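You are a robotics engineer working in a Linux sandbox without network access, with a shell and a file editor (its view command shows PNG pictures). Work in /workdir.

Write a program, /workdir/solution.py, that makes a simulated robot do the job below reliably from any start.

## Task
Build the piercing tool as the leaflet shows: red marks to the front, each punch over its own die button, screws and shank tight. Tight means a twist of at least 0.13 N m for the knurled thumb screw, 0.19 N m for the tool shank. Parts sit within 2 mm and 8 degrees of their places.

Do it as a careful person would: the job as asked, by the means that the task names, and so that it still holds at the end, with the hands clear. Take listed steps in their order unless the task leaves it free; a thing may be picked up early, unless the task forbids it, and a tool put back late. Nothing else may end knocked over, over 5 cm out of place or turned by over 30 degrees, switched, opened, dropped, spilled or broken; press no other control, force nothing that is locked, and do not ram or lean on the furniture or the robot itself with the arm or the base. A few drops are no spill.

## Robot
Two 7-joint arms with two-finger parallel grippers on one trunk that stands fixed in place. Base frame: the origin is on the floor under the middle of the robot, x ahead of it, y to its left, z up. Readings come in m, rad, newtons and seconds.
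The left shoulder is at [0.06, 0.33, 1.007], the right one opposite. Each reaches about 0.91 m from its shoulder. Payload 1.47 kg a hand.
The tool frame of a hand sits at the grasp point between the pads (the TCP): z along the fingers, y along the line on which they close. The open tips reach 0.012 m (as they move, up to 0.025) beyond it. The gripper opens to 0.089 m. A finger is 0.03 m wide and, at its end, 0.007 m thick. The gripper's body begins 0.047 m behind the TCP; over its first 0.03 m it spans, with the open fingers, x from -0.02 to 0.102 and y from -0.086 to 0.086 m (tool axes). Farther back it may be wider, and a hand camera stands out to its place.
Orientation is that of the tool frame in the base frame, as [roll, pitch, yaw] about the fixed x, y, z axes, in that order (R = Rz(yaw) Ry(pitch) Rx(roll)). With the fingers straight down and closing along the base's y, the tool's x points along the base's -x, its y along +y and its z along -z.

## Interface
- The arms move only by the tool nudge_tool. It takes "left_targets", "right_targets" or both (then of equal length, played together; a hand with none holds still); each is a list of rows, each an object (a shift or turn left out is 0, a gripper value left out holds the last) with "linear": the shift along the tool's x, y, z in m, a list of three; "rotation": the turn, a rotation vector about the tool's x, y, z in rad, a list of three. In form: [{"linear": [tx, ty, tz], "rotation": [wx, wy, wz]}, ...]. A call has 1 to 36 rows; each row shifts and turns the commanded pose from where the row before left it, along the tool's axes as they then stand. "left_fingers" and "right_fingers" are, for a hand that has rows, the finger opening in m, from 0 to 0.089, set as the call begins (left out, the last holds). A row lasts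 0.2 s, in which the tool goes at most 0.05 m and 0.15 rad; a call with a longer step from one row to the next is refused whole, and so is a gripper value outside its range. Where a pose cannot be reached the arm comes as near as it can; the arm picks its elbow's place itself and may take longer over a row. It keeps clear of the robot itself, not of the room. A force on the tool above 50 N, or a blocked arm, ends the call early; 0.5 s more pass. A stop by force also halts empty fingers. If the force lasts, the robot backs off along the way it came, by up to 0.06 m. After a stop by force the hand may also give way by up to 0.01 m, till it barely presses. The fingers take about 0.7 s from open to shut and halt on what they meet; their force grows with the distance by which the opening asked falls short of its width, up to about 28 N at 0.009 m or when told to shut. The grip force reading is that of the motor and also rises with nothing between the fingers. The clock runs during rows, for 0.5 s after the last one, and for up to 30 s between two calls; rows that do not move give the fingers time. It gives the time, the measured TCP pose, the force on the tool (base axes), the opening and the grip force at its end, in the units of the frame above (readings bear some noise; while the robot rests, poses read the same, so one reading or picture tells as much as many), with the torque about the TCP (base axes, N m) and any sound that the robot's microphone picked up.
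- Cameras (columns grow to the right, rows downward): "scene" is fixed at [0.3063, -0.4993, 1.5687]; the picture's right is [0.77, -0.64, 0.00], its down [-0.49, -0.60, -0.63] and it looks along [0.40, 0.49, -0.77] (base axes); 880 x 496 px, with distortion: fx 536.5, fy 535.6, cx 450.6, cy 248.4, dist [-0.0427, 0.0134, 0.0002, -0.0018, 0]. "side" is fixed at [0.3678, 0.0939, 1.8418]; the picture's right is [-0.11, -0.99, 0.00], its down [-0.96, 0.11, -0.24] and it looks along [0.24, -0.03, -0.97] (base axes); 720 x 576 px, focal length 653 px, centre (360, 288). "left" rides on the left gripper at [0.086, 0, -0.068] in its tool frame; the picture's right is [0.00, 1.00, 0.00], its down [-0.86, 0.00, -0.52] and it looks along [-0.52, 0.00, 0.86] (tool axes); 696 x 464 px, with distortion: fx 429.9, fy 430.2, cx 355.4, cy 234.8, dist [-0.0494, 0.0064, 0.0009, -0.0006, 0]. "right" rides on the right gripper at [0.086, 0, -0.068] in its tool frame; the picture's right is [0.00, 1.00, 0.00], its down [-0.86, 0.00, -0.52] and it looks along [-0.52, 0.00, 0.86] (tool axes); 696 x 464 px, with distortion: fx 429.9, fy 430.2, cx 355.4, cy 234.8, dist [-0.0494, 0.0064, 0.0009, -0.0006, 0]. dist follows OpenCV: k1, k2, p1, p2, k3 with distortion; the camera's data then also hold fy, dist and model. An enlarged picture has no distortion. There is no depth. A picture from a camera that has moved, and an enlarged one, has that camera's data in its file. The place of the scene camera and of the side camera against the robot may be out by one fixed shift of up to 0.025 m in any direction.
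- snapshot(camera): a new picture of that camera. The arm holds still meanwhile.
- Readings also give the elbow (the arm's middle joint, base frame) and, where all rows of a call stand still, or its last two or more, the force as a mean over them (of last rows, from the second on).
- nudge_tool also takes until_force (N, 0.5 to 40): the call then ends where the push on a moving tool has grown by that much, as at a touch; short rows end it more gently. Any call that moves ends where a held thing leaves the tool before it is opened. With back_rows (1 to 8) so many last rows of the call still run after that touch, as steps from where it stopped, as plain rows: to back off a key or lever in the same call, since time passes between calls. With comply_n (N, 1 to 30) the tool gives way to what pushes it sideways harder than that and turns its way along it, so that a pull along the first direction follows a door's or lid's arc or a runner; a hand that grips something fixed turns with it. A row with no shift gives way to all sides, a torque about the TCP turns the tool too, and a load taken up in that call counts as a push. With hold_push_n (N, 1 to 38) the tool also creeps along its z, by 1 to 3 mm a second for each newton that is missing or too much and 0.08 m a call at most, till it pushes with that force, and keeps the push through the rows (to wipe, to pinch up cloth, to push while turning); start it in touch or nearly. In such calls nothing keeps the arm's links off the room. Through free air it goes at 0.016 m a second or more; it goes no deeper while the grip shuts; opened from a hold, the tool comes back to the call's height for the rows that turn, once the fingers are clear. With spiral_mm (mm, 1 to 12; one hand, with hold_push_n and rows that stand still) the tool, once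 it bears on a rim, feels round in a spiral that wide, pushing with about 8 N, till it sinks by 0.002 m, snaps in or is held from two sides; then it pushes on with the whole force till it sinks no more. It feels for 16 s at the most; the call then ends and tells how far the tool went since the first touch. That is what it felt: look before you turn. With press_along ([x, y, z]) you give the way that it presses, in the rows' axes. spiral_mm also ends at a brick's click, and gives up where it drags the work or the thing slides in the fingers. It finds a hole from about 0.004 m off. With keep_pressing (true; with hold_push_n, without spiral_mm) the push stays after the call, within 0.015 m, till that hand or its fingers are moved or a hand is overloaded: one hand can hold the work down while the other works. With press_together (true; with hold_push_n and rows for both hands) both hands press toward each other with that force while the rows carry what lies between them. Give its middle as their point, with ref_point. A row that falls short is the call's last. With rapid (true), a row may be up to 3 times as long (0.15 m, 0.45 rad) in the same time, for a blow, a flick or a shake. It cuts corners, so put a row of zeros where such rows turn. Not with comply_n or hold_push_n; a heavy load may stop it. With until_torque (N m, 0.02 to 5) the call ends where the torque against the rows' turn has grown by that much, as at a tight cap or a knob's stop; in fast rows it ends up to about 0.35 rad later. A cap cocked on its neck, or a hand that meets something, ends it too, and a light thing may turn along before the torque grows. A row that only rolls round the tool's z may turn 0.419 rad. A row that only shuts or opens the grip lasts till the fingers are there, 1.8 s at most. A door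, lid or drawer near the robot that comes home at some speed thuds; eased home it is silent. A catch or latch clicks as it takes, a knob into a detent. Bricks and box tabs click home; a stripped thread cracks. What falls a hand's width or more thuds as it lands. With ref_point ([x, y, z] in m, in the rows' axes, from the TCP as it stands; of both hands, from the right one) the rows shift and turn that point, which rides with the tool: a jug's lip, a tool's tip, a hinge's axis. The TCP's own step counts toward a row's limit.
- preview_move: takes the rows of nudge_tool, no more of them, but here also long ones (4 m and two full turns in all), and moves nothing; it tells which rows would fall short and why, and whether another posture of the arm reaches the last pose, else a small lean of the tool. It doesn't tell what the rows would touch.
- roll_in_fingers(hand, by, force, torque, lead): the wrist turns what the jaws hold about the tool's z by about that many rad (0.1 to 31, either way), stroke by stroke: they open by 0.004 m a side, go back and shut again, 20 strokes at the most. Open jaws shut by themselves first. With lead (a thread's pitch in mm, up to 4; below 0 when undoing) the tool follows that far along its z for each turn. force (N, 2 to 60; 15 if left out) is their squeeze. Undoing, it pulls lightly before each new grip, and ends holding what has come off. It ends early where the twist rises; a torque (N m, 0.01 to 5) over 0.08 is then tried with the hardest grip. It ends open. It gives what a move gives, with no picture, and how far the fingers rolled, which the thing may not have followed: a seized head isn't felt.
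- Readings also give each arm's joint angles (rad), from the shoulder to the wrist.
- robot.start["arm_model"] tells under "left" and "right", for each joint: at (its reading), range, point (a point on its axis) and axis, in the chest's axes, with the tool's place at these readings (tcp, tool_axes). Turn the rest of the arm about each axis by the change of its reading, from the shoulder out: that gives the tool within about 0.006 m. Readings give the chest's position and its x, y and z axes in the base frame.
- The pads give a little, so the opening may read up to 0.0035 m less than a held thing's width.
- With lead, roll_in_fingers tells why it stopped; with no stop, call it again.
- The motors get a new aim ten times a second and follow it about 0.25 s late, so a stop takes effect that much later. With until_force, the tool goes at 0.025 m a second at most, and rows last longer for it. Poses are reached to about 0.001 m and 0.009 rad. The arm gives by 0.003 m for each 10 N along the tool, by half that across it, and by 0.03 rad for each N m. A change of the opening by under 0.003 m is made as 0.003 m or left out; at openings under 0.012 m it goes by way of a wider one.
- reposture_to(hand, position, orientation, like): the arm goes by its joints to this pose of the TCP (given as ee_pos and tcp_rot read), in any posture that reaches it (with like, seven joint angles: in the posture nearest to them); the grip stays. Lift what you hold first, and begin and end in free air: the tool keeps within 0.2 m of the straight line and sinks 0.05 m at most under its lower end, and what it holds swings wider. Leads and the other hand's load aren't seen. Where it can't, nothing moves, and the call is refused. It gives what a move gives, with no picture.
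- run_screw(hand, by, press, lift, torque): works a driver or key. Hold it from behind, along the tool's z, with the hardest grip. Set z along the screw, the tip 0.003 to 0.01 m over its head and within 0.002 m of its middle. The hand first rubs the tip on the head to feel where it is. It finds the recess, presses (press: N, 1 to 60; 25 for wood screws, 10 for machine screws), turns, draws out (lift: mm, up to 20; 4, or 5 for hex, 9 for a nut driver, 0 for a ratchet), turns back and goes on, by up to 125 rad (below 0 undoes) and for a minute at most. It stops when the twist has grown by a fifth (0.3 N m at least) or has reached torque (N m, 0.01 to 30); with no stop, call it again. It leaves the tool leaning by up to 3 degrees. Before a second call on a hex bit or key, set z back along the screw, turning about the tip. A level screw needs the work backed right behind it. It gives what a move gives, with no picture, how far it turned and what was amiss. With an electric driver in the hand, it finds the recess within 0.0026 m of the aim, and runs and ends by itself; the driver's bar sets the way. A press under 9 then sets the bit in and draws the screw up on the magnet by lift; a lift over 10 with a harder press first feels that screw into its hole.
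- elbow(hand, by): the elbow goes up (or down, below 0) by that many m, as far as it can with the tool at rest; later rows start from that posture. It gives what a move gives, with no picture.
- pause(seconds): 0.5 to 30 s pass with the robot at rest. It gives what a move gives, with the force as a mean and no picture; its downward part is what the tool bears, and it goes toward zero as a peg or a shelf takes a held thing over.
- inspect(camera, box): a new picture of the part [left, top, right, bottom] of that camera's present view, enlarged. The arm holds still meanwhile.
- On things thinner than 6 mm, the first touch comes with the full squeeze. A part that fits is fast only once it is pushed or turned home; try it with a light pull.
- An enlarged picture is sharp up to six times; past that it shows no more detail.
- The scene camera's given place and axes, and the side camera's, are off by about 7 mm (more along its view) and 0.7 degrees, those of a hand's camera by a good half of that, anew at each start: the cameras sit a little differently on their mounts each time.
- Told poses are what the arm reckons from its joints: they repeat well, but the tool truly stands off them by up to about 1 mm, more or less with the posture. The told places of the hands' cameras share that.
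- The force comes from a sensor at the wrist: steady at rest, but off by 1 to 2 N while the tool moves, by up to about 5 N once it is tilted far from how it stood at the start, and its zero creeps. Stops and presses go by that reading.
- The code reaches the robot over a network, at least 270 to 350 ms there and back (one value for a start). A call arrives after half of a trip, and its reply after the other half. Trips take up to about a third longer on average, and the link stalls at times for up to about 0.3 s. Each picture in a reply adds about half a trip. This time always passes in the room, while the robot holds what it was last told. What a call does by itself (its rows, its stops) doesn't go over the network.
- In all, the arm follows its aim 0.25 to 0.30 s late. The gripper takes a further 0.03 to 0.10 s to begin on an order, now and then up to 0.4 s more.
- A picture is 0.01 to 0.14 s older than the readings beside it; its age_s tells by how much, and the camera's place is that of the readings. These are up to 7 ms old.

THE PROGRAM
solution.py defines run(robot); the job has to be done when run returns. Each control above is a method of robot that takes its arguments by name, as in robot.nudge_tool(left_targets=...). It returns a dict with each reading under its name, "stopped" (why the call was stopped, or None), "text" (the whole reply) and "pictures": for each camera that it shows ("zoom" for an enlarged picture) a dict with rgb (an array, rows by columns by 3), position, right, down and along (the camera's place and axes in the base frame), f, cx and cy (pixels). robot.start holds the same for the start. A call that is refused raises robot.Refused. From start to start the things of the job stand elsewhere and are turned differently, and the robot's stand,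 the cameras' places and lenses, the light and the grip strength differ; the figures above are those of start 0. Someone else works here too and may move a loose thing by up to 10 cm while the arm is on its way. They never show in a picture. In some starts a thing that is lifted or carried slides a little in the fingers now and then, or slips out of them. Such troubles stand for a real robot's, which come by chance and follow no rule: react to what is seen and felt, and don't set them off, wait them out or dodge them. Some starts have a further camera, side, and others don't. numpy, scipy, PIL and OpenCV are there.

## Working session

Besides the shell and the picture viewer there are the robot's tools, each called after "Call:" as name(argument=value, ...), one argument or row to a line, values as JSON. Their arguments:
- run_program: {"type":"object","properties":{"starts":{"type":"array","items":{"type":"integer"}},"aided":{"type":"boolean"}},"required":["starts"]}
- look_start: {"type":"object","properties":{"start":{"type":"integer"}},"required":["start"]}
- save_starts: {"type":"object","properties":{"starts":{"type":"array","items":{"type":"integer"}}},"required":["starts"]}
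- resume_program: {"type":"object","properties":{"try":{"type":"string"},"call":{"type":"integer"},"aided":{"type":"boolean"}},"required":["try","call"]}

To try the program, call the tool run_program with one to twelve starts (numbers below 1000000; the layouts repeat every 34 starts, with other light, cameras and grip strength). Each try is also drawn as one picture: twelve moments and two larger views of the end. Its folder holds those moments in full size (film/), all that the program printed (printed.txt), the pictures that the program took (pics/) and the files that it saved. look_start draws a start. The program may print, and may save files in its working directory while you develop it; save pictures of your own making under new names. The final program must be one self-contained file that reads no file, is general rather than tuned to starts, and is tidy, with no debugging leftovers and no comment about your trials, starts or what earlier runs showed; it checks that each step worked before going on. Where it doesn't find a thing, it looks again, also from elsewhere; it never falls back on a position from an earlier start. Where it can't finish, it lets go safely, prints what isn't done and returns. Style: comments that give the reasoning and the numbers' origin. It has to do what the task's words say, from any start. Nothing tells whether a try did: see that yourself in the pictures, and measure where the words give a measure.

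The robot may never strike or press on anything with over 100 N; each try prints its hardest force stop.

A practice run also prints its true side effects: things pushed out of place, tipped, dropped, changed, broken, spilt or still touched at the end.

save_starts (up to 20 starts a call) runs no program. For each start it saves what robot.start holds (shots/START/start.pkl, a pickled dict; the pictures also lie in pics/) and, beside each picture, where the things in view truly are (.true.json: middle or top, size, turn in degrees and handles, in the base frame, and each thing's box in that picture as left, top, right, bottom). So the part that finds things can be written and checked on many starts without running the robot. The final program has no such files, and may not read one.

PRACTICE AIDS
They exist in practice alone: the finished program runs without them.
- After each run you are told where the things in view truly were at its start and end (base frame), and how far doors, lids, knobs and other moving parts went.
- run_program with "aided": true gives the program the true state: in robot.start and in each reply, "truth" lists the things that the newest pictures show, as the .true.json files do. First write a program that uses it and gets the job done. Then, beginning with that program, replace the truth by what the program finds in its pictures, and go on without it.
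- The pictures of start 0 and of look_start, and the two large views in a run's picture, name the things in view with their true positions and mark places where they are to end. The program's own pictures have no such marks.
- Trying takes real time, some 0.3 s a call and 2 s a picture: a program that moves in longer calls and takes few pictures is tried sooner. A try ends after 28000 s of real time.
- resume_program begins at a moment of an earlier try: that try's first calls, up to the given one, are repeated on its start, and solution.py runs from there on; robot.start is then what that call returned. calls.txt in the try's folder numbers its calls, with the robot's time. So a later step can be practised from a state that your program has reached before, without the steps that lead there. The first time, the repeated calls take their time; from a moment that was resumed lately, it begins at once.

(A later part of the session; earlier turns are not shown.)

```bash
cd /workdir; cat dev/m86.py; cat dev/dry.py; cat dev/dryall.sh; cat dev/e22.py dev/st.py dev/e5.py dev/build.sh
```

```text
"""Grips on the seated oblong punch's head."""
import sys; sys.argv=['x']
exec(open('/workdir/dev/dry.py').read().split("FIND='find'")[0])
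for s in (0,4,9):
    r=Fake(pickle.load(open(f'/workdir/shots/{s}/start.pkl','rb'))); job=Job(r); r.bind(job); sc=job.scene; true_scene(sc,s)
    for a in job.arms: a.fence=sc.base.frame[1,3]+FENCE
    for p in sc.parts:
        p.frame=sc.seat_of(p).frame
        if p.name=='oblong punch': break
    p.grips=grips(16,52,(7,6,5),ANY_WAY,range(0,65,5),(0,3,6,-3,-6))
    keys=list(product(range(0,65,5),(7,6,5),(0,3,6,-3,-6)))
    pl=Planner(job.arms,sc,p); c,_=pl.holding(p.frame,RELEASE,rise=0.035)
    print('layout',s,sc.base.frame[1,3])
    for j,(l,d,o) in enumerate(keys):
        t=pl.tools[0,j]; x,_,z=carry(inverse(t),np.outer(np.arange(44,51.3,0.2),EZ)*MM).T; con=np.sum((abs(x)<15*MM)&(z<tip_reach(0.016)))*0.2
        for a in (0,1):
            ok=np.isfinite(c[a,:,j])
            if ok.sum()>=3 and con>=2.4: print(' ',job.arms[a].name[0],'l',l,'d',d,'o',o,'contact %.1f'%con,' '.join('%d:%.1f'%(i*10,c[a,i,j]) for i in np.flatnonzero(ok)))
"""Kinematic dry run of the whole job on the true layouts: no vision, arm by least joint motion."""
exec(open('/workdir/dev/common.py').read())
def truth(s):
    T={}
    for f in glob.glob(f'/workdir/shots/{s}/pics/*.true.json'):
        for t in json.load(open(f))['things']: T.setdefault(t['name'],t)
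    return T
def true_scene(sc,s):
    T=truth(s); b=T['round die button']; L=pickle.load(open('/workdir/dev/layouts.pkl','rb'))[s]
    sc.table=0.7392; sc.base.frame=pose([0.7107,np.round((L['base'][1,3]-0.03)*20)/20+0.03,0.7612],turn(-EZ*np.pi/2)); sc.things['leaflet'].frame=L['leaflet']
    tray=pose(b['centre'],turn(EZ*b['yaw']*DEG))@at_mm(75,109,0); tray[2,3]=0.7632; sc.things['tray'].frame=tray
    for p in sc.parts:
        if not p.is_plate: p.frame=sc.tray_place(p).frame
    lev=lambda t,z: pose([*t['centre'][:2],z],turn(EZ*t['yaw']*DEG))
    sc.things['rack'].frame=lev(T['packing plate'],sc.table)@at_mm(y=128); sc.things['stand'].frame=lev(T['backing plate'],sc.table)
    for p in sc.parts:
        if p.is_plate:
            t=T[p.name]; rel=sc.relief(); best=None
            for a in range(0,360,5):
                f=pose(np.array(t['centre'])-EZ*0.0008,turn(t['tilt']*DEG*turn(a*DEG*EZ)@EX)@turn(EZ*t['yaw']*DEG))@pose(-p.shape.middle)
                r=rel.rise(f,p.shape.skin,0)
                if best is None or r<best[0]: best=r,f
            p.frame=best[1]
class Fake:
    Refused=KeyError
    def __init__(s,start): s.start=start; s.q={}; s.cmd={}; s.gap={'left':OPEN,'right':OPEN}; s.n=0; s.t=0; s.ymax=np.zeros(2); s.calls={}; s.bad=[]; s.width=0
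    def bind(s,job):
        s.job=job; s.arm={a.name:a for a in job.arms}
        for a in job.arms: s.q[a.name]=a.joints; s.cmd[a.name]=a.kinematics(a.joints)[0]
    def reply(s,k,dt):
        s.n+=1; s.t+=dt+0.9; s.calls[k]=s.calls.get(k,0)+1; r={'stopped':None}
        for h,a in s.arm.items():
            t=a.kinematics(s.q[h])[0]
            r.update({h+'_ee_pos':t[:3,3],h+'_tcp_rot':Rotation.from_matrix(t[:3,:3]).as_euler('xyz'),h+'_wrist_force':np.zeros(3),h+'_ft_torque':np.zeros(3),h+'_finger_gap':s.gap[h],h+'_joint angles':s.q[h]})
        return r
    def ik(s,h,goal,shares,q=None,damp=1e-3):
        a=s.arm[h]; q=s.q[h] if q is None else q
        for share in shares:
            t,J,p=a.kinematics(q); m=np.r_[goal[:3,3]-t[:3,3],turn_vector(goal[:3,:3]@t[:3,:3].T)]
            q=np.clip(q+share*J.T@np.linalg.solve(J@J.T+damp*np.eye(6),m),*a.ranges)
        s.q[h]=q
        if p[3:5,1].max()>max(s.ymax.max()+0.002,a.fence-0.10) and s.n>4: s.bad.append((s.n,'y',sys._getframe(1).f_code.co_name,[f.name for f in traceback.extract_stack()[-6:-3]]))
        s.ymax=np.maximum(s.ymax,p[3:5,1]); return np.abs(m).max()
    def nudge_tool(s,**k):
        h='left' if 'left_targets' in k else 'right'; rows=k[h+'_targets']
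        if h+'_fingers' in k: s.gap[h]=k[h+'_fingers'] or s.width*(s.gap[h]<0.08)
        for r in rows:
            assert np.linalg.norm(r['linear'])<=0.05 and np.linalg.norm(r['rotation'])<=0.15,r
            s.cmd[h]=s.cmd[h]@pose(r['linear'],turn(r['rotation'])); m=s.ik(h,s.cmd[h],(0.2,0.4,0.7,1,1,1),damp=5e-4)
        m=s.ik(h,s.cmd[h],(1,)*8)
        if m>1e-3: s.bad.append((s.n,h,round(m,4)))
        return s.reply('nudge',0.2*len(rows))
    def elbow(s,hand,by):
        a=s.arm[hand]; z=lambda q:a.kinematics(q)[2][3,2]
        for _ in range(200):
            q=s.q[hand]; n=np.linalg.svd(a.kinematics(q)[1])[2][-1]*0.03; best=max((q+n,q-n),key=z)
            if z(best)<z(q)+1e-4: break
            s.ik(hand,s.cmd[hand],(1,1),best)
        return s.reply('elbow',0.5)
    def reposture_to(s,hand,position,orientation,like):
        s.cmd[hand]=pose(position,Rotation.from_euler('xyz',orientation).as_matrix()); s.ik(hand,s.cmd[hand],(0.3,)*6+(1,)*6,np.array(like,float))
        return s.reply('reposture',4)
def dry(s,verbose=False):
    t0=time.time()
    ref=load_job('runs/028_start1',33)
    r=Fake(pickle.load(open(f'/workdir/shots/{s}/start.pkl','rb'))); job=Job(r); r.bind(job); sc=job.scene; true_scene(sc,s)
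    for a in job.arms: a.read(r.reply('x',0)); a.aim=a.tool; a.straighten(); a.fence=sc.base.frame[1,3]+FENCE
    out=[]
    def note(*a,**k):
        if a[0] in('no route','TROUBLE') or verbose and a[0] in sc.things or a[0] in sc.things and (float(a[1].split()[1 if 'PUSH' in a[1] or 'FETCH' in a[1] else 0])>6): out.append(' '.join(map(str,a))[:150])
    globals()['note']=note
    job.sight=lambda *a:None; job.line_up=lambda part,plan,*a:plan.place.frame; job.measure_held=lambda *a:None; job.locate=lambda part,*a:part.frame
    Arm.look=lambda *a,**k:None
    take=job.take
    def take2(part,plan): r.width=plan.width; take(part,plan)
    job.take=take2
    def find(part):
        arm=min(job.arms,key=lambda arm:np.linalg.norm(part.middle-arm.shoulder)-0.04*(arm is job.arm))
        job.view_from(arm,np.r_[part.middle[:2],sc.table],0.33)
        for aside,lean in ((-0.07,31),(0.07,31),(0,55)): job.view_from(arm,part.middle+aside*EY,0.25 if part.is_plate else 0.2,0,lean)
    job.find=find
    job.map_plates=lambda:[job.view_from(job.left,np.r_[t,sc.table],0.38,-job.left.bearing(np.r_[t,0])/DEG,38 if t[0]>0.75 else 31) for t in sc.base.frame[:2,3]+MAP_SPOTS['left']]
    def tighten(part):
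        seat=shifted(sc.seat_of(part).frame,-EZ*part.thread); st=Planner(job.arms,sc,part).stroke(seat,LAST_STROKE); arm=st.arm; part.frame=seat
        job.reach_for(part,arm,st.tool,st.width+2*ROOM); q0=arm.joints
        for k in range(12):
            for a,b in ((0,st.angle),(st.angle,0)): arm.follow([pose(seat[:3,3],turn(-x*EZ)@seat[:3,:3])@st.tool for x in a+(b-a)*eased(st.angle/0.145)])
        if verbose: out.append('stroke %s %.0f %s %s'%(arm.name,st.angle/DEG,q0,arm.joints))
        job.withdraw(arm,0.03)
    job.tighten=tighten
    centre=job.centre
    def centre2(part):
        st=Planner(job.arms,sc,part,choice=HEAD_GRIPS).stroke(part.frame,3*part.play,3*part.play); g=st.tool
        out.append('centre %.1f %s az%.0f l%.0f'%(st.cost-12/st.angle,st.arm.name,np.arctan2(g[0,1],-g[1,1])/DEG,np.arcsin(g[2,0])/DEG)); r.width=st.width; centre(part)
    job.centre=centre2
    def square_up(part):
        arm,tool=Planner(job.arms,sc,part).touch(); was=job.arm.aim; job.travel(arm,part.frame@tool,0.025); arm.move(part.frame@tool); arm.lift(0.02)
        if verbose: out.append('touch %s %s'%(arm.name,np.round(apart(was,arm.aim)[1]/DEG)))
    job.square_up=square_up
    for part in sc.parts:
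        if FIND: find(part)
        if not job.fit_part(part): break
        if FIND: find(part)
    job.stand_clear()
    print(s,'done' if all(p.done for p in sc.parts) else 'FAILED','t %.0f'%r.t,r.calls,'ymax',r.ymax-job.left.fence,r.bad[-2:],'cpu %.0f'%(time.time()-t0)); print(*['    '+o for o in out[:60 if verbose else 12]],sep='\n',flush=True)
FIND='find' in sys.argv
if __name__=='__main__':
    for s in sys.argv[1:]:
        if s.isdigit(): dry(int(s),'v' in sys.argv)
#!/bin/bash
# usage: dryall.sh [options]; dry runs on all seen layouts, two at a time
cd /workdir; export OMP_NUM_THREADS=1 OPENBLAS_NUM_THREADS=1
python3 dev/dry.py 0 2 4 6 8 10 12 14 16 "$@" > /tmp/dryA.txt 2>&1 &
python3 dev/dry.py 1 3 5 7 9 11 13 15 "$@" > /tmp/dryB.txt 2>&1; wait
cat /tmp/dryA.txt /tmp/dryB.txt | grep -v "^[a-z ]*: " | uniq
def show(job,tag):
    r=job.robot.snapshot(camera='scene')
    print(tag,[(t['name'][:3],t['yaw']) for t in r['truth'] if t['name'].endswith('punch')],[t['centre'] for t in r['truth'] if t['name']=='oblong punch'])
@guarded
def run(job):
    let_go=job.let_go
    def lg(arm,frame,gap):
        name=job.held.name; show(job,name+' held'); let_go(arm,frame,gap); show(job,name+' let go')
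    job.let_go=lg
    for part in job.scene.parts:
        if part.done: continue
        job.fit_part(part); show(job,part.name+' done')
STATE= b'eJzFvHdcVEvyPjwEkZxBQERylpzD1JBzDhKUHIaMBAVEHVFUgmIAEyiIIKioCJhlGgwgYsCAAqKCBAGVoKggAr8h6N7dVY73e/fzvvMHzPTprvM83VXV1V19Dok2h9YHN/vZkC2dSRdHDIkMjs2e+U7r5xsbSPmWuSgoxjciMDuTNzI+IjpRwds/KiZQISI+PC7ENybGNzE7k9k7JtA/KjI2LibePy57H6XFbM3szMWRAXNV9mVb4VKzjaj8srdnO2ZLW1FZ0VrRbssmMmQuCohLjA6caUQdpJWdtmPuOk0mlV62ra2t5TTlM/vHCheX7ZdmREJVWydC5SyANjjfd3p6CA7oDZs0TBThHYa+bk1EvdAXMVuO3hNTZ+u1C/UsfnaOQD7lsObF6dyj8Owa256+SwZkw2hO8rWJIrLQ+Iz0IbBrL9YoXN0HuAU/w5BNgRGbSRs3w2pDNnERkZ7INMONyPLvzHgoWNf172xnSL+Gdh1TlF7bNARv3CvZPzn544NrY7cdcOyBtLly1DNf72hKr3gxVTA+YDHuypsT91BEzQ5D8iciflJEwqG02oc8Mj2HtX/5vnTqyD/Fuig2zjcyABMsy/ZP+oShTqSvTjuaTBqAgRZq3Zbqqer2hLvP6OzegN5cOWKarzfRvu+8walh/TeiY4tl7t6EcGmZZQfDGqsLrrrvWB1EhZ+aB+uFNj8innz7h2AXhwf6BoUHxmHCFTi6c394Uy0kZSudNC0f+ilefjtv64OvH36Uox/1flxvPGZy8dNk9m/gDMO0LeudrLY/hUsb4+sfNmMtC4Olr0hr1n56GhxHX3Z3fRqCUiaGzHPfRqsPrS7JTa/oAae5ckQ3X+/wxMvC9AgL8mEfWd3kwWYgm7H2NnpYkHnl8vi1rNjx0/N9y9/jzBryh32bSR8S6x0d7hsXmL0jc3FUpPesCqdl0gX5hocHRs58iw2kXA2gfKMNiIoMnCkJJkbFxsVmr86Oz2QNDwyKEw6IWhcYLhwdEolN+neWelWts/yY2O8tdZuGgoOU3LnfWmqEp1ao88SfkSbqpBF104h6aUT9HUT8DiLMMGGLCQkm/i0qVWrfh7ozu1ENT9ShpO19sH+eiof0I7tIz7cgvnS2HE1rzdV7MU8lrtFTYNfOfYgdJG8r7DyMF0xsZ8ogFJCXzVNZVLB09T+iwhJN0T+KxxaeG9j/85j8f+k9iTo7/psIQ0BI4D8l4VowsW0hEm4mRW0LkTA8LyTcsOsfkGCPiYqPDBCeoeIXHxcX9Q+MZDKgwlBtAS6JAn0MX0srfsuFO87ub3D5hWZxxK6J940J/J+QeR1DtHNfgMzZ/iQv04yTvyWj5a3+D8lE+YVHUazkf0Hm/v1d5EMLkDkRWTycY7D1t2Ssaej/GRmeuJgQ38jg+HDfmP8JoXMvjBvJCxAiks9107emo98Rih78sPwfEWKlBI4h0dGBMf/UAah/dstYyAFMTL9tWcgBfH8yzm8+/k8cwOwcGUeMj/ATjvWPCVyHzUU6X9Xhi3I0HB5jPDBEwSC0q5XNplEYVqzZ3PfW+y3Q0bVlU8qROhNf+QSlnvJNKrWK9eJIaM9gsX7nWWise7K2JFMcsd/ObdhxURhp5DB8np1aVL9tddP9e6NCpKPEAP6+FMWixONEzkxqP+W/RuTJv4jIjahw2dsoFf7N2ubm17/VDcEBLxxK3HhBmk3y2Qx8jcI2VxtjbfBVf59kJNULq8uH22eG1Kz6mm21Ly+kt/qQD9NoIra0/pH+J5YocsKZSppWE724bXrynpE2usg8fXFGzjkP56QytX+gnGxzYQ/FzmKjYygzLTYVcnX3DnuROlRy3/1k4dZ/aWeIeMTrCXIvJDydLUfNtXP1fmhnOdPyiCtHr8GtYeGNn78m4QtHlLdFXvyXdu62m/obc+wvqLDPxz1/g8vvLE37aors1wUs7cLte1N1x0p/6zNYQ2z+GRfm6PhIf6IwMSo8IDDm/85DivX2gYU8hkva1ycLeYytlpev+EkP/C2PQTz+VyJMczHDLJ3/Ow+mhGrzhcIFXQfbBcOFoY9X2vVF+/+et/g3Hszz8cI/JPIhNdZloVBBdaXZ6oVCBa5X+f+UyHys8IdEfrfGx3Pk+rkWd/12jc/Qe6OCW+Lhb9f4fYePPtz5h+vQWSI7Zi0kjYhPm7f2v4QJ/5BLQ/0TR9PE33PZG3Jo9/eax7/lsmjqZdM/4sLi9/eWOVbyy1PEuzpRn6KKx6kdA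9Chov76Dos+2H+v3DRh+wbS2ZqWHN8xgEJy6PaJUuoJh59c9jg/EDjbbtBHPrgJ2bKZWb2f/aHsgXH2hKQjMAreSx6jEDlVRn/QSulvBwj/IsIYFxUVLhxL9I38g12D3w1HT+87+2uEt78djmpnfr7dDo9+OxxsHMl/vH30q+GIz1wU6x8YObc3GOfrFx6YTcwl8hjRUyXlvJrZ6pmNCGIzaX1jImb2DqRndxMjZ/cQF83OQdmZdNEha6PiYrP/m/9iK5o5/qX7d7MlaZw+C8tT3zlcFmpGCUnF8kaCw/C78pbhUUv3baXAlqdaWKXZjm4angl5tWYUbgac8nF2vAQ9TaIvxje2Ifmnh3uXlYzCIVm+nKcMLeBpiO9rLbuLYp9zfjR4+PvyizwTjYMNL2A991mzzqRbiH/2wqe53RXGWULevgmBC5P6XWfXtV/YmkwZzFlOqdd+Ds5JribjluEi9MTGj91NuwV92uUUJ37gA5DzBRRfir9BFzTHbgSc6oOCtPLO/pzHoM/4/Hi0fh+sbjelSWDqBosjJMkb2+oRpUcoFbvRcGqDc21pH/iquCjJnlRFK4wE373RkIX5/2geD5ojFREVEBjuPaO0vyD1L0390WhOiMAPYT977Ef5D7I/bvajJ3/8/i8QgTv8V7cP/9n+FvMc2NCokMhfK1bqLFitjeqL6XuJXyFrpiOnW1CxLYHL9+Y7JFCauSlfGUe4PqtfTxC+8VPHoPwX8F4fZEE6TFMzexO6GIpP/eUQU1stnumNHUbRu3fI7DGOoq+Z/094zVM77aqCq5Hacry7ORFH+M/rPZV6bIMPTiHFyONU100Y/ut6YLf8+5Dt39AskDb6/7o+t7sXS4yKnw2G/hsazRxzvt8ZzqwA2tiQgB+G/LP/Zww5k9YvxPdXjOnmxCrJxrOLvc2TRc3+iptHtTWRz/PTo2FDbMhOgMP29G03hFvu+6wwwx1VrOTeO6WmMqdai2KJIUFxC4DFkYr2xaV/J+OqPAYOT/MgHOnSszM6AnOtacOjfAOybTNpMVUzeV3tkGzPIKwkLPPikVoLX3ldvDhON0EM3ynO8y/a4OCAcu/J+mSw0bT5dpYScIzzV1UEFcajpma8RwBPM9oVW+sedaoJ8IGnCIv9kmHVo9Zg+Z5BZE+QiuAp/kPVXBQUFeMfuABZ1dlPFzp8aOZzBc39/jRHli4uKmZN/ELN55qdhPczvuNd7bxdZc81pwn2jc42g4uHn8rrHf2QSYdpIKuybnyWXvUczW2VdyPtqjtryfmPoas495ZwOQ1hzayPuQ8Z4W8nTo4Mw2AyqHtdbZi72+LYuCjKWn5mcGh8QyIWHJugvKJv4W8H4YSwRMWja76wWvCNAkduEwh+6I9iet0Gzdp5BhM0wWBsasfwiTI2Nxmq1l508EWHW5hFJwWaURb1QcOvh5sgqvlC+tGKIDiz85FGxNtBZLeaKtC16A/Hhi7aNyaMgndmUzwoKDYwbjb7RaRZCPiX0x5LZ2bScr3K0BF9W2jhfVXJ8ugWnvRmKwtToTJazxUcQilHvvSes/UqbZrHe0bOkXE+B1+YnJGDrCffpYcf3yKTvyvc13p1Dn9py9zMjNMSiWDdYon+BDhx1UIIFZozj89IJPbftH2vY4TexuiWPWrdSyZpMDgcDdZGCVtuzZRD/LO5eimf2la50NjjcQGhnUGRFpCQ2P/1VOtevJtStluxkj1579Q8whYUSWv7hwjTFkK4yS2jrH9mhf7QNzqiNwa9ckg+SDx7Ho9j7D+yMo4RVVZEzZTDtO9cvXHt0UfKS06ScQU+7KL3hZC+9fu09Pzz5GA/Btpewkn8oTfzCD02EKbfe/wZwpqFENbu45odvXflyWdPG9oCzXOqV0pnDpFJZrusBXt1UOnAhplyZLp/rt5VI7mdm93cKKMc//lGNQFqK7ezPS07hP++VsCx4IobPmRyHiG7u/94kNQfIaTEWpQ4nqKeqyl+eEZTFzQoHmRu9rJv8Kfi76bbV7thdxN0Js04hLb/MIjhnwh+TAg/6v8on5eHiqJnTP6PnV1gpP+PmaRw/CoxIa8T5meS2JCkX/kx6tTZ7aaQvySAiby/Sv+yX6aeu1cT1dz/uTAlLio8wDuCspD+1YTyr+7hPCaceeejAXBsiy1vCniHeLaL91mldyAr2SFeed6LsFFnZ8YUZYAm9cffJ2yxB1X8Ha3ccSPE9ZqF3e6VDnokXaH3mscB5Fm84ywp7Y5mUB2myAFFK7JQq+v5PxrQzEXYOLk8T6VEvvZBbs/uM0VFvkP610x1rZI6EOd03ZWCrRehccXjknEKTic21iLFHAek2qG+tELED6368kE4Rk4B8Y6WLNeid4Uydf9tDpR2OaJK+MjId0Afdl/5rF7lH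+IMp6y5ZsP338/8uBbH3t0kC6jRZ9F2EnMG3L2RyVQvG+AeGPNX6HRDlc+ZCX2TJihlZ7uLFS3DnM39VlrOtvMHWa/pg0SlGe/DtJWQE7R4siYfD6e2a5nIKq1EZ/a+aGydNkFCYUuc96sIo4WlWXbd/dzMZAo5j3Cb1J2NwPK4BlPBoAFMmdKqujr7o+tl6/xWWooBz+DrJ/cbHDCkZStYxb4J04D4B9789WwEsDwp2C0SYwnGtNTuqZ2RiHS6U1WFfRrvtpSqMR+MMKQVP3w3aaliDxfeLd0be80QLJvZkgxWmcKmexJfjg4FoTs1H0KXbWeAxNfrzibtVsLCxtu6uMZFDdrGPloe4bIHbvbMQeHTWsC99GEUFa8hOq6Ua9DEaIyIOlVrH5X5YPXbp10Bfp4E8PAT27HliDMQclRYH24fw5NG73/kzOnHp1yoPHF3LR61FdcP9bS7YEkrqWlMbSZAFf4NmcxjAs7HltsZt2rC2KQdXhACEJ8iiUvAkRPZ6hRWa9cAhjScUoBziZEwwgl3TVk1aFL80WRxrkQvOTxf0MmaTxttNf9+7Qu1Efp0JYrhxCMFDH3DHbyZQ+SVBBxzp+DSMEXAmb/0w02qI3bp5uN4a3WQwb3vvjvsAm8OkpT2PFbEkkZfdSo3TALh9gtrfKtXBxw3tZpLlw5Ku1dKVVICMPap6ADbFkUwP8f8IPGOMRZTYXmhKB+KlGy3vn4RBcAJStQqx6ui6JAAvYSbHqCyo3HqWzUeduXc22WUY4AljbA2gieIFXBjT/NPuFD67bAPf/N3U7RV4anOHemVEH2MeeL6qAl0VzB7fzbHlBa3/PTkVm3A8e3csotbCXCEJymsa0bJtRGbTsndNYaJIaWD65ERSDgRByrsCVjStOTLo79KI5zP28lPOhyAs3+486r4IihjfO5ZOWyGBsKq/Ld+cAZm8qb1joLSWNJaLHX2SWoArunLSE++KOCSqdbrmvGg5aHbG253EiDAp7NK7oAlSuVg2OK0QgJLGu7tVy/W92Qcu6If/WteSv+9CFek0UCXdbaszbEkIJuxvVplO62BW7C+xeuqCpY0ew3tLn0+wPWNWIUFcAPucsw1caNxMq/rfgdRDjxyjDRX7bkrAxUKBXn2AbZY+mZe23u3URhwNXBPKogdSBtYUqKodVGvxZdcXIk6ChEodIrndgS+Gg7YwsiKhS2dfQjSLQC3QlxZKUkLcJ9fBn6hFYNYfZKcx0k3KBfY2azwUBryxppeW9QYYkgr+8wo05TNgXCLu6bYjcUBx8B+MnlACvJyvg/sinUFUsZV/gem5iB097PyyzIsq5c12UycZpSlaMYw/dfVHECqT1Hx9lFHl79EEt6dV0AsMopnjWs8QOe7jPUaQyxp9jJrL/sYTONxypvMxhcLAO4WsUPx+yIwptI9vnejMsLpHrIu0qBBSSN9B42HdbDmrJScZo4tFDt1f7GiYs1ywD2QeOl7kwOVvDoWmHNLGYka5LWkPTOBZamJj20MdDGkyS4ydQUZEcDppFrW3KIH0rtCbqkjSkhRdugKR6sdbOVxWqlrYw4dxJVxZ/zMsHyvvkvFrk9GUDNeLHf2nCaqWbZr3MLWCKllXuAWyNIAiVGxKTKvOfRmq0fXFXFhjekivRMKg4KIUPc2j3NYA0hReNN1J1SRQJfaZNZ1Z+hx6KwZpARNrSXT1K7iuhjSwpZt8Y67pYFwiU2vXQ5yAwkkYqLWKKGCtbVlo8pS6KnBesdXtvZQOpbR6vsGq9/sZR4nbpwaxRO8VCbeaSsDbtpD0t1NFukwbXZk2WwM5X0fQOKaBuqtuenzsQ/Lhzxru2Civ3QFIoSnCU/TUfwc7SLZFmACPPK6nbrMHh77XbEMdtUEcem9En0JlhjScr5FOtOMKwGh9FLnpwaKZS1luHPJQhzdXppR5JpsBmu1JHie8ipDXhiOno8Za16QzTGtEL1Lsagaia3nb54n4yojNq3plkJleVIvgpeKQDAV26f1U0qQ2b2rkrRHE0vfqkt7b9PIgs+jSb72SwSE26fjvJZPBOGXh50/m6ACjvqVPdYDfnCoUQ0GLLH0TVb/jm3WdRF4JrP0fflOAuBsFDQWZcgCmW9TQkKqMWg9TSVxuAlDIwkpBV73w7IsfKXKNj8VwG31qnhL+IKvWfW4YPyyIYK8XK/pfBO0Q0BlhxjyBnfLJVI8vmYY0sokvr2dPCaACGYNYZ2KakBqb2ffukgXVMxZz78scgVCi2UE1YASbFa7zr3lpSMGU5Il1/Mva27hCZtGZAVSNKHMzt2dS2wJSo39Tif8RROOOfcrrE91gOv9dWTtIGsMaaVVr6g/nqCHAkS4ouVmCGsH9vOpnLBGS1iT5RNvqEHBCF1uFkEVHO97cqkPY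2EL2+lcWMiiikhCLU4e6qJQs2xIpEbEAG0PZWZ+t9gOOd5ekz/k7oQkNLQdb1vYYfTbM9mjYyp75BDu5f1dY4kcUGOw7fILTor/V7/LdlFZAjUb5SgG3jCCk2dZ0+Q+22CNQuqlXMNRHoTjK4uxWDVIxkXmR53eyUnxAqtubeGeIuvtWjFQXkoNbM6ZqyxGtTCYXqS2Vi/5StHaw6o+osuZgMRk64TfoYFGspSuXXxpi5R4255lCXfjd8tEf24cfoDH0LcgtkcGMqpAsl1p94FLFEjP0/UP5CqjGloD/2tteMhv2JZY1qkCdC8Pj0s/s8f0lidvED14EW6F5NHNLpTZGQ2MCdqrI1mtZNuMXlo4HbROLfKNOqwxXDIajMNjeaSk1ProPFlE6mzQEiaKIVy0QPXjFUPkl3YWX9NTxOGOZ85Ky2R+oCqElX39WPomW91P9ciLMstI7uCozaZDuEuvReS5xZDUt6zuPiUF4H6hJvptNw+qkez7kJLCjeXfHhR/kLJQBYLct8xEF13AuV16/FH7K77scx6XoJ4AaC15x0xjSIUcaXa+5GiVx9JeFy76yjpVVFM0XLeTltL7CVures+boT77m2O3W/Wh4Fud2r4wfeS2UWRz6nFTrFHIUct4ns2PcHQxiTgrKsRYE6k55WuEVIS3edffNoe6lWcOO+EtkALv0sbUVKx+KysOvXXbmB3hYm+Wlx7iRdy0+q2TMmpIoP31p/Y4T3jEn1j7XcQEpPdETtyJtMNiunp0+JibNsJ9W5Z4fiUDcF/PYTmgqoGG8V00dN6WYGqwN5S2RBfpPhn/FHOOgGFZYTlK18/eVUKkyE4mLW05YKxxbtyE7ND+V873jUPtgcMzoPYDvRRKqzm2+s5RJQxpbu/at+oyLkY13dwcGdJ6SNpeQovNWQa1xMn3b7nsCykqF809V3LBpHtyZdE7Zwymbo1lXWtjWBCpgUX74E4xxJ1wtIntgBYauuP7rnvYA56O6fc/ut6NZ85/bF1TjBVbykpsGREmUexTIOHirZvi0KJIxb2tjBLp9w+ZV1R/wdcr1DvUbHIAt3wGLUbEhTUDxusMdxyktK5qKhC+Oonn1hjfuXydKtonsPOdn6kF1Fyh2dCx+hteYmqzebSXHpYtTOnRs/JSPLbXlpTDPWYgrbVbbdF+YWQyen57Y58LvLTb+7H8iQfU6KoKKY3aYjFdFO68+r0cNPsfsPNS1IL3MbRqL4VVAfddLoOV2Qea5A0lXl70ha6Lp8v5ypxmmQbGb8iWDqWnwuEyaWdOLmWHMlK+/40sK/wmy/qz3G8+cSilTF8m6NEOs+ftnUbh+/bRF883H4dTKQ4WR0htMJtvPDUKX660pU8GPoErsxUaYDaZIPDlt+VFVNcXcXI/h/c12mKW62+CR4Dua7udo7PsQjkwyPxmRwtRz8iE9zCbF+F+9XMj87nakJaJ2V3Qz3XJP32mBc3kWKvuvJ9P+XbDxKqI21MVb+FrfEceR/Ft9DCo+W2oXB+iYUhf7j/YDbyhNp92ORUhO6GZb90gmDyTV/2ZXf2PLKsA+usOWyjfL8n8Lqtq+VMosXIg9gLPc/hR/kPojyzrj577j5v/qIeaXd8rXpP6+Ee7uaHLf93jcyqqFb+c9FTSdgT0vgopaA+2o9gjph6yUa3okNmUT4f2NOw9eyi58v5tFOZzmjbj5jjQnqnZ3Rwxl0sNlfyl6P9/86ihK34J6jcZVPhrBjVUbabpX/Onc7veoVq/FPnDyuWrjer2ZmiBjLqOEXuDGeB6vyQUhfAizu2k11kuDkh4l2eoXdoInqSyZLDu+4fZKCYUFkQ5nzrFz6dOAVcwmzqdQ2lKaWobaoahe4beMVyajvdA7UBUKRPrIFqf5rAff78JmHZtHpM60gvqXQb8y127EK9K12bh8WZ0Nu6Jlyb1W8SXF35pk+w5+F59i23nxj44mnh42fJ6fch6nPR5+4FuFNxZuWwJ1/s/0z3bBVnO5UifzNtUB8wlQefSkKEuCzadyZI6XD77M0/613xp6CpKU8pyoiF1OCrEOHT1gvo/lwqthvh9fLSurD3zpzLqgJ/ya0XFOGzOMcoIfzsCc/V6IO+WcHkMcXLuRgGzIxGIMRKPdj/tW2t3DySMB1MzKSMxSX2c6v7dJlh8ueXlfcpIjDWsK0hY1YW+Ca/39fnSjKhuUE1vn+xF+bcfBOeqnIOqQ+Ih1xL74L5ZSvY1LXFI0q1xNTzSjdJbro9OcvzhSIRTQKaFRlDNPiW4cG405MKSPTNJlAbJx2sLpZzguoSz9oe8HHwBT1GUWLoR8DDmzZSjbU5z9arSvuuFD98k44bXjcv066DE1XuYTt3LIXPmEtzzhm7iKw/PZ82izwl/+Yr/H+RGJdikn83cu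f9S6Q4eQwf06Fv9s/fC6/E+nz0PTdUTYMz31Ew5EFjn6hVRpRws8cwi4/py1QftbEBwr0AwNft68tbqwmZb7yx884/caF7b95pHBv+D3OgqjeQxMkXi6T0cx+qESWgP9ZKptvwLeNLWhPP634RBd5vETDksF5yrx508odt3uJqMI8lc969WR2PyUiPT/hfIaGm5j3FdNX7i9DzCUZoHVxpt/we5UdZS6rEZicnPNJja8yRR5tVrRnEiyWSf9X3r+LJMQcNAaaYcJkvm6j23TYz6yLCRjCsgMVV/FkCclhyv6kWT8fGT592r6Dfi98yfTcPhDNav9KX+I62MD91OUchfJqj+BXTPeZ+XwomVPw7RIVoP5ssilN+fXz0ulnzRBYFRTp9xm3p/HKKDsyfaeagov72MbD5f8a5Hd5nFE44W9ML8ITr81dA2Z8pvlGFb8ugNwx+e/F0AX9z25uMfSm/CS7qQLRWcQ4huWaUCdWQ9iDEd2N9wpQuaNsrrKYx3of2h6c4tOQ/QWCVP14n7b5GctUjcZZ16pJ6gejZqSx+wDPDTDhsR8Zyo1PjSnm4kZv1kZZrgn+ELDE3DcEL/MLEM/4vEcujun/PrYtvhwIBD81nl0OxfxxGp2aG5M27r10nj0HwMykuFRJXe3zGFd1Ul8Yd936EN1zjF87I60B2xs34PWS8C2XzvqVnvwHTcatDUAQzc2j3WqOugp88H7x0/oIaOs7cMbOWzgbVKPK8OU9pN7ZV5QZEDw2Mez/cm/FmyOPQEBsi1fYdev/A3g4BHd1l2rHqHhDutP0wc6EBbjl2+8DLrAlAftA+aObiau5TMLyZojhoDDYOXawaCnXd41f1zwSBZ66iOMw5Ej180tc+067dYEUda9Q7c1lor86SV/xnIM7+zwp/JBeljkTVH7QBX3rpPhZESsL6vH19bZwyffE2vBwwFILVex8Zz9QC3Dh2kWvrEBWPJVpwz1bU41R6K71c30mc6Ai6hT/mjqwk4KvsmOUwEoti4VoHM5apw6PE3S54MJ6xtRq+AxQ84reHu0kPcn+44A+4xudBD2QQUNV4+jzX1Qxuv3tHqCeOBlNDm4vcqDljS1nY0rh6zgtC89U7ULvaAcz3zki9XA7xG+qgGTgehp03ka+XlDiA78ECanQFLmqWiELUWhz2ExlcGfNd3Bdwrevw5UyVwjguruVYfivSYD5DynogjPw3tjo22jljSijUjjw46AHd08tNDtQaAo0rY5M9mBME2GY6bWFchjXPCb6gbzOFeT0QAXziWtOwTZvjcMVso6Hhz8VIaP5CodssOKChDfv9j2UvnnJHgRI6hVr4R2LO0TLPs4sDCVquTn2LsAndNOXi2s5hBjVsAbd0FI8g+5a3R88wTsR64uNfiuwk8DApIOk6ywEqN4TY8ij0yiMcxVF0KPWGCcPa1q7ani0MTMrN2dtRCdvr8N8frnVE1t/SJ4UDMRFvVG7vxAH3IUUuMckBqCNeo1hudZITG+BS/ZhY5QMHqwZYlQ3Rwq3e7reQ01iY5LvnrteKNeHQ31/+1ZIABClvv0xLgqQXJEqGckRyCsONc/olzV43RA1p0b3I/VkrR/mRmmZLfN/LdRf5K5UUWqEw/JrVDmB1SMq98Zh/xhLYToWnLcjSRsIyohe+WpRhMS53vR04cpUd3lVMc1E0JyJk6eV2hyHL0RZ9W+MgzT2C59CyhKd8GmdwNduWMx9oCVaB1xdXS2iF7/JVpdw1ulHPrbKOMpzbiPuGdST5kD5KV46bTQ0bopb+FTJYh1rZPT0S4sPZXC1S+eaTtqNFSkN1jSHvFUw5pHd6oHObhDMyXOvx9Oe3Rg8mnw5YGWGk7l6xIJ2WyKcJp2BrGtdzHy56PYmLyEEeMsWt0dFrtwOCe64Pnx+yRtorrBSkrEQxsLvaXXCoyrFH4PX4dHm0VsIzjF2pgN0fdb7lX36slIFP9uyYc6s6IXvE6L2s4VmrMRSfjjuhKCxROX7jUo04DLIV0l5hRW6CCryc1LDlp0Eu1ZR5Sik4osfHIps4bWFtSzvzPxXQ2KqK7YZ7mu3ZaoOz2Fon8D0ro4l46d7FmA7B/tFme4ZoFaA1yBEV8XowlzSDXKXCJKEo3+Xx9qQxFA4pq1oaJaqHdnrGch7wDYH/3N+5dYTpwYENNnNI+UYxROKWQV5lRi0fejk3Exf0WSNrhRfChr+JIVM7fcxunP1gKck/GlSsidGbnq6ilqlja+7Q85PM9duSdnnacrcscWWpobbx53BStq62PTFnuDfbPpre7bRRDI+evVisNqGAlPj7cURQcVQIl1YaOt48dkOWpWqEpdRu0S7JrD+/xQJAi9lSk5RjC+xukClwnE1biQ7dctDddFMgb9x6q5QWUXZO+cbBSC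RXgdS+MTvBAQEGz3E4wg/c3X7mbhWAmF5i6x91bFOH1TeZhttvGyF5na1pOLye6SdNQIbPWFPw5dL8q+erA4+ELqyJPK2JIK7dVaS7oYgHyorsfX/mqI+meYi7rB8KIpHm2Je9IK7n0i3xJygUqcH8vF0zVjuUtnx0ZdSrFaUIykxHnMQ9JJB0xEqK7WRTR0u8p9H4qD0ft9jCL3TeAW/ZPXsT2Y9lp+WD12OZsHJCHVrZc6ccj+3TRPqsHnGhDm5WamKYWiHI1+e05bgRjBzbkDF1Sw9qIPiCWkuzMA+Tj7twvdNRR9lWW2Hu5uuiwlLmFxmIJZKJp6LIL74gKSC0shVlYm+TOzOLvTT9IIdLQqMCX9W1k6ZMm61rjRVHP9audjM5GMHhPsjPnqCdMPnq/YtF7DawUT+1txQlWPfDWf/7tMImyiFxqPOim/AxvxE+yC5G3h8Mu618cOa8Db2XvFg5+McdiWt97nXGUG7wHOl5dd7VG9oPpT7aFC6EWBrZ6IpMIVJ3raXdM5oaO9jqr76wfMVJjZVymu8VrxYGsQeS5X4FHPqrxb5easUHJV1H/1ksyoHbvWb8anTHoVolvatCXxEp3jkk9a9XiRGOP6VYl0bCj8lS7NYxsQtDj9kH7boUPsCU2nyApK0DTwY29h/UwbYHrwhRvojyMecjoP9fmQy3nTEuecouC5Cc+k3uLvEHnopOAULEBylyrZFxZpYMlLTeuKCdHBMgfHxGf6Osj+4Mh8eLVAuh25xGBCUZ7mDwxVSyXbwLSx+pjMwJlMbWXuL5Glw6864MOJu02RdxfTKyGXqigS/tGZCdMHEDyA7ej8GMp9PQVVcN1bsCQxkO4VDbFZYQMA03WnNmiBdx0ycHTnlqILk/72uqjRpBPKNV7IqWI8uo99MU+r8JgiqhT7yha66PLr5zDGqNxwBih9OjOdgLCHcLlpnU9wG9iEVn//Z0b8np8fENhmREGNtQgxzUQpIbMayfP7OJjQAXDNgYmEjSIquizeSeLE6xUvawZ+8wUBdVV7VtyTxJDWkfZunMDZmaoQ+dgOY3nAJ7btJyrnKCCjuwIfLQi2A42a/mSLpU6IlovfIFNoxWWNBOSfH+pLXreuSQ5rlMVGJe+LNl+yxy9ISfctVdxBc0jW9pOnlmFaq7QOMvHdpIXljacfiM9scoRmTsc2p5vsRgx2sW1qw9aogLTozE9/CII55G1TsSLAQqdDVa99cRKKRIKPZJXnFEDx7iSRQ2FCqhFjsh1xkYYavD15ps8e8nMSh9FTq81AQHtF5rX8qUwmO6fmBqVqzZBRR2R2avP8aJN/gU67qVKyHdC2ILiqeDzosvr+D/RIdM2vE8olyAGNvkDN7a+va2EZPaqXl9Er4K+VzusXqHNibQkrx9Nk9RGJbkHhxW9rJDhMRUPaRYLrLg3VEHMeqABz3241YggZYCmbvB+FxCXRaUaA+x8R82gxMCCfd82Q7S1h2/7HlOsY6Vu5HKqDkYZxP08n2PZEQtEwDWsEIprxR89J6tG7esMJxjW2C3dowGlPnfturZjHfMr3cO1is1TGLiffwn1kjFAG8VMxbKOy6HdI17ecSESKGlcKbd621eycVKm/dqX9hijQLDZuZ3/5Te8tOzJU9Os+gh1Cn/vmFJGR1+lttzYDeiB2A4+vSJDlCdi0JRh6Ywh7anxcIekthJwb1DoUb1jRMF2M3DjQwkkWng8sbmdHTIrl2aUksQgQ89j/ZCeOZY09rjo26L6wA153V6HKBZGLc2zmMMQ9W1dfUy+3A7WLLM/9U1cD7Z+cxEIIGAdY356R/v+RxYVKHC7OFFJuxR1nIrc5xFmgNqDA2QGUjwgD7+z+5axD9gu+UhXsxLraFOpBfPG/mAFKP9UK9XyVg6QyGuGkYvKiLTDhntPLy+66Lz7RriyObTXZ0mmMmDNC24ndg1NlEgjn9PnEq4PcgOSqb0ao4ZH4a8Lct55i6ITX766mDEZwLcrLotSpG0wpPmMuxDdIxmQdFJm54qLmuj7/nJehWYeZM2KXrE6E+C672vt5/UyCGdT5lTvMY0xn5Y2bPrgGSEK0qL3iLsKtBAav1x3/q4eeva+TZ72ghQqqTF/LWGiCkW3Rt81b/XCYhpURTMYKoqkOXFLqbp1Edr8sUy4QQsxKFtHC4fZw4GbvsxMQnZI8Mqd/mAHJwxpBXSZZ316maDc/b7k+wFpQJ9pHbqaNVAF0/iB4WE1qFilG20woY1GHfuZTEuxjug8DRc9/VhWG3x0NxE/5XMCSoWMrs2ayPytsb1OviscqeMw1R52hJhLoLazGeuosP3Nok2tNBxgH9d6UQgvhZCEy1ixqgrCPR4O8+rlRixeTPvVzLSB8dHWDlYjLGz2ToI0vsVcIL1nv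+B5NiWEWjtxbgdUkNJD0/41lqIQcY07GndZF3wkLwhv0vuMMaZPxY+EXDNSgfKHBbsHlYWh485GocNBVmjlwePWODMb6OZ/5xzjxwOOvmt09VJMsew0u45+zTZVkN6bonlAUAnV5Kz30BDUQE/ThM0LkBQquLrhdswWO7Tcsn34i4U6BtP9S4syLvuZoPLcvYNHuhUAdyfExFqwA6/afu0AYWIlfA/m96sWcUKFzL28S0hYj0KknN4hk1sshVpkCmLCV6oCCaqdqEwkkFb2NIH9oz46YdxZseq+ObqlcmOr3FesPS76Qb4oFhIjKt/XelP1vjR0sPU6bKg3Qn0fV53M3WyIdj+ukxdgXArcvDmdBh5Yh3tT3glLi/jJo5bdZ3zeF+pCh8jeCINoAvKipWd3dXGGXkshvZEcE/S6qsn1dBDWXk3KRMO9ip2iqOXUbuVDBUrQoXB5e+QAAe1YfutBkaguDHwzWNlKtkbdxITQ4AQs/9aBlyvq9yKgGslGP1saRqiJ7wqyfqyM5M222F6RN0Q4abhy4EoP3thm2OfBday1M/g9dhS5qAYtNEnuZyb1oebKqe7j75XQ3uKzYa93KUF687eTL1Y5oMGo6WNOe1ZgSEtx2txy/pMY8oE6YqcaO9SMe60UCtJD91rbqwQnpJCsnFeGj5Ej8uE1mrjIh+WRvt+pyUen+aFlCaODNiul3xLeml2QMkLc+4dbU/MHyEzOfdb5r01Bt1zvS+N9rENcHTqMiUxOBNRiFtqu16EKNSOpt4t5dRAv0+jXdrwjfDkXeGXokATgRJ5rbPj4DiN+oy0Jqki+wI1aonx7Oz9pQMeS5Xv2tRqg3gf8lWuinBDx4xW5S0elgSigvOgZqwhGv30vvXz8Ap4bpPNpFfaf0kY4xQGbrsu8yJXh9csKbTd4uFGizT8TkHVT9lktTawYif6sqHXoEAOqPrP5dF65OiL12g+WacsBz8DIwaAUVyDfeGDq8UESJRje97Ms0MeQtjGbOAjmClA92XMsc7kSIhCt03No1GBHb3kxm6cx8GbqkJtrHYFZ/eWlI4JY2psStjg9s0AeVbNsvhXfh0c4h7qyj1t5gGB0r5L6jDS6UVlY36LpiKrYK7mMXPiwDtAuX/Tg1HgN/pWlffSu65RVh7iBQFHeNP5KrYDsNkN7tNF8g6POiBNQq3d2tQdqYNnCR1fpNhN1YG4trsti5gMcZ8Nk1abFoF7H/Nrjgxgqk3EXT11hDoSG66t5dmNFNd+JguOx1byQZKTAKjCtiHBXgjbXb+GHQfWIYzarHZDdUbkX7FyGILwhpv4ivTwGttoNMd4OphpINKspUWipIfjIPM7v4jGkRA4Fp12uOkFqgmAZzTVPlKTYsyKLSRTLFso6P3vwGiGSzVCGtOMoniQr5PlkrRRE+koSp3TFgTpkg6JrgBnaPflZj/f1a4w5i17B07XejxbZX61nbHkhgXz23SW/piWgDx/4Dct7HBF7uK5qweolSOqriQXNWTEMbLSaN7La9AQRIfF+HksGMyJdEBTcoieHjnHdY5q0NkT22Q8XZxhqokIWd9MUKyymtM+zdywu5UflNpEN6+/IA07ycwW8YEYN9IQEhlglNK3UrZL/RB85htI4WrhhrU9rbW6Ibe+hzB4ee568fUzpP23FNaoT0ihc7pJetJA9NJjGs3xxsUdyw9pMCk80MbDVft4d+WWLEir42mjNfamDjJO3Ffu4Qgc5u7NPMBCtIeWeRpqanSbyzrHRbKjDepyqQ9JDWxkIyIjYm2rhrgwkobPPv31RQnola/pHXeXBWHrJI+pvlijoxDrzzD4sH1L7gUt6v6geMtqaSqV0Sw1IAw99PI4qIeaO0bHShxLQKh8usTbVHj29rZg/Wofle2HXiFZxkza8YtI6KG1pinAXHk5kLhJG3cqB7mxlq4Cm2SCtN9oM3TcRvmymj7VqK+3fdmmDljQ4CjGqkevwiBBfzHOlhoBUo8FzKCwQnlrZt4vWAFyuawt4SIX1QIr9FuHtVN28IKNOf3FEyhqR2pZcuBMGaJRM5/AowRhcMqnCnbNMUem9ptGRq1i7BE9PHeTPDNYCGZuRuxlEirSzbBt8qXRQjJBdwqMCU0j3y/q83E0FKTZa6gybYWWgSuPhrImFNMiYxQg+lzFGpCClaKpxDXTD+fQr1yEXSDod/Mbjgy28P1G3M3tsCdYuwQc25thPk3iZJbe5Gz0o2Pa/eMRtqI2EX6LbL3yY0a6pu3KJSBjtlk4dRHgspvIs3/xevFJBMhd0aaUXWyOcUurtEyODeMIJIzOrI05whT5abxJ0YJ/gk/6sXKy8jPyRnHcue3WQo5dLoxiOMi+8i/N83SADLqw7HpfxWEGSxMQ16zIHYEhNT+rjWoYl7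YPFKeE1Okjm08se9MUK4TxY2fPeCKJzF9DAsiWOILQ78VWFoAPK471QWjrKiHWM2fLq+hV8UkjmwC3b2noDRFpi1N7NpgZTlz3dK4+5AGO7goblHS1k3LY9LM2EF2uf3DnLx2SbAJLJKk8tGKbYQrpZIVcJJ+L5NMLEomoJ+NUOLepkT7gu+1V883NlrJg8Mge5NxoimSH38NA9FgiXVfO1pFgUPETyaJ5ccITLPdNFq+TM0ep3nBGmCiLzh3sDM2mjQ/x/vlSJKmj+Mfugmc+rJMLcY/bUQYnz5XOvFflZ7p/w1/oaa3+W/6g/e4bOPWK+nDYgJPZXT6ovmuMgPfNmolHLk/MHTJNgb+Mmc7TBZv7gqdHP0wOzh3VmziWz0P04wfFvgEM5fpb/G+BQnn+v/wNwKP/P8n8DHLqM7lfHJf5PcAMzGWbe7e09807sbKJGJk1olN/sa/EXh0R6E2deqL7gIbjV+eM3YrugcxtbjpjNPTCpuEpLDO6DpgdPjIvyS5B/jTTX3vZmcDHtlyFwDaIlx1MlE1PkAFdz6nvKMAPaFvtGlmq4F2oEueMnTjaB/v6qN8MV3UjL2fCqMHvZH77wOy4mKt4vPDA224oqky46PpY483Lv+Ewa35iI7FBmmpkz4sTA8JlXtVBFZtt8oI5X+H+SI9Lj'
@guarded
def run(job):
    if job.scene.base.frame is None:
        job.survey()
        for th in job.scene.things.values():
            if th.name not in TRAY_PLACES: note(th.name,fs(th.frame))
        for a in job.arms: note(a.name,ds(a.told_mount,a.mount),a.shift*1e3)
    for part in job.scene.parts:
        if part.done: continue
        snapshot_state(job)
        if not job.fit_part(part): break
    snapshot_state(job)
    if job.pushed and job.scene.parts[-1].done: job.put_rack_back()
    job.stand_clear(); print('undone',[p.name for p in job.scene.parts if not p.done][:2])
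#!/bin/bash
# usage: build.sh [extra files]; concatenates the sources into solution.py
cd /workdir; cat src/[a-z]_*.py "$@" > solution.py; python3 -m py_compile solution.py && rm -rf __pycache__; date
```

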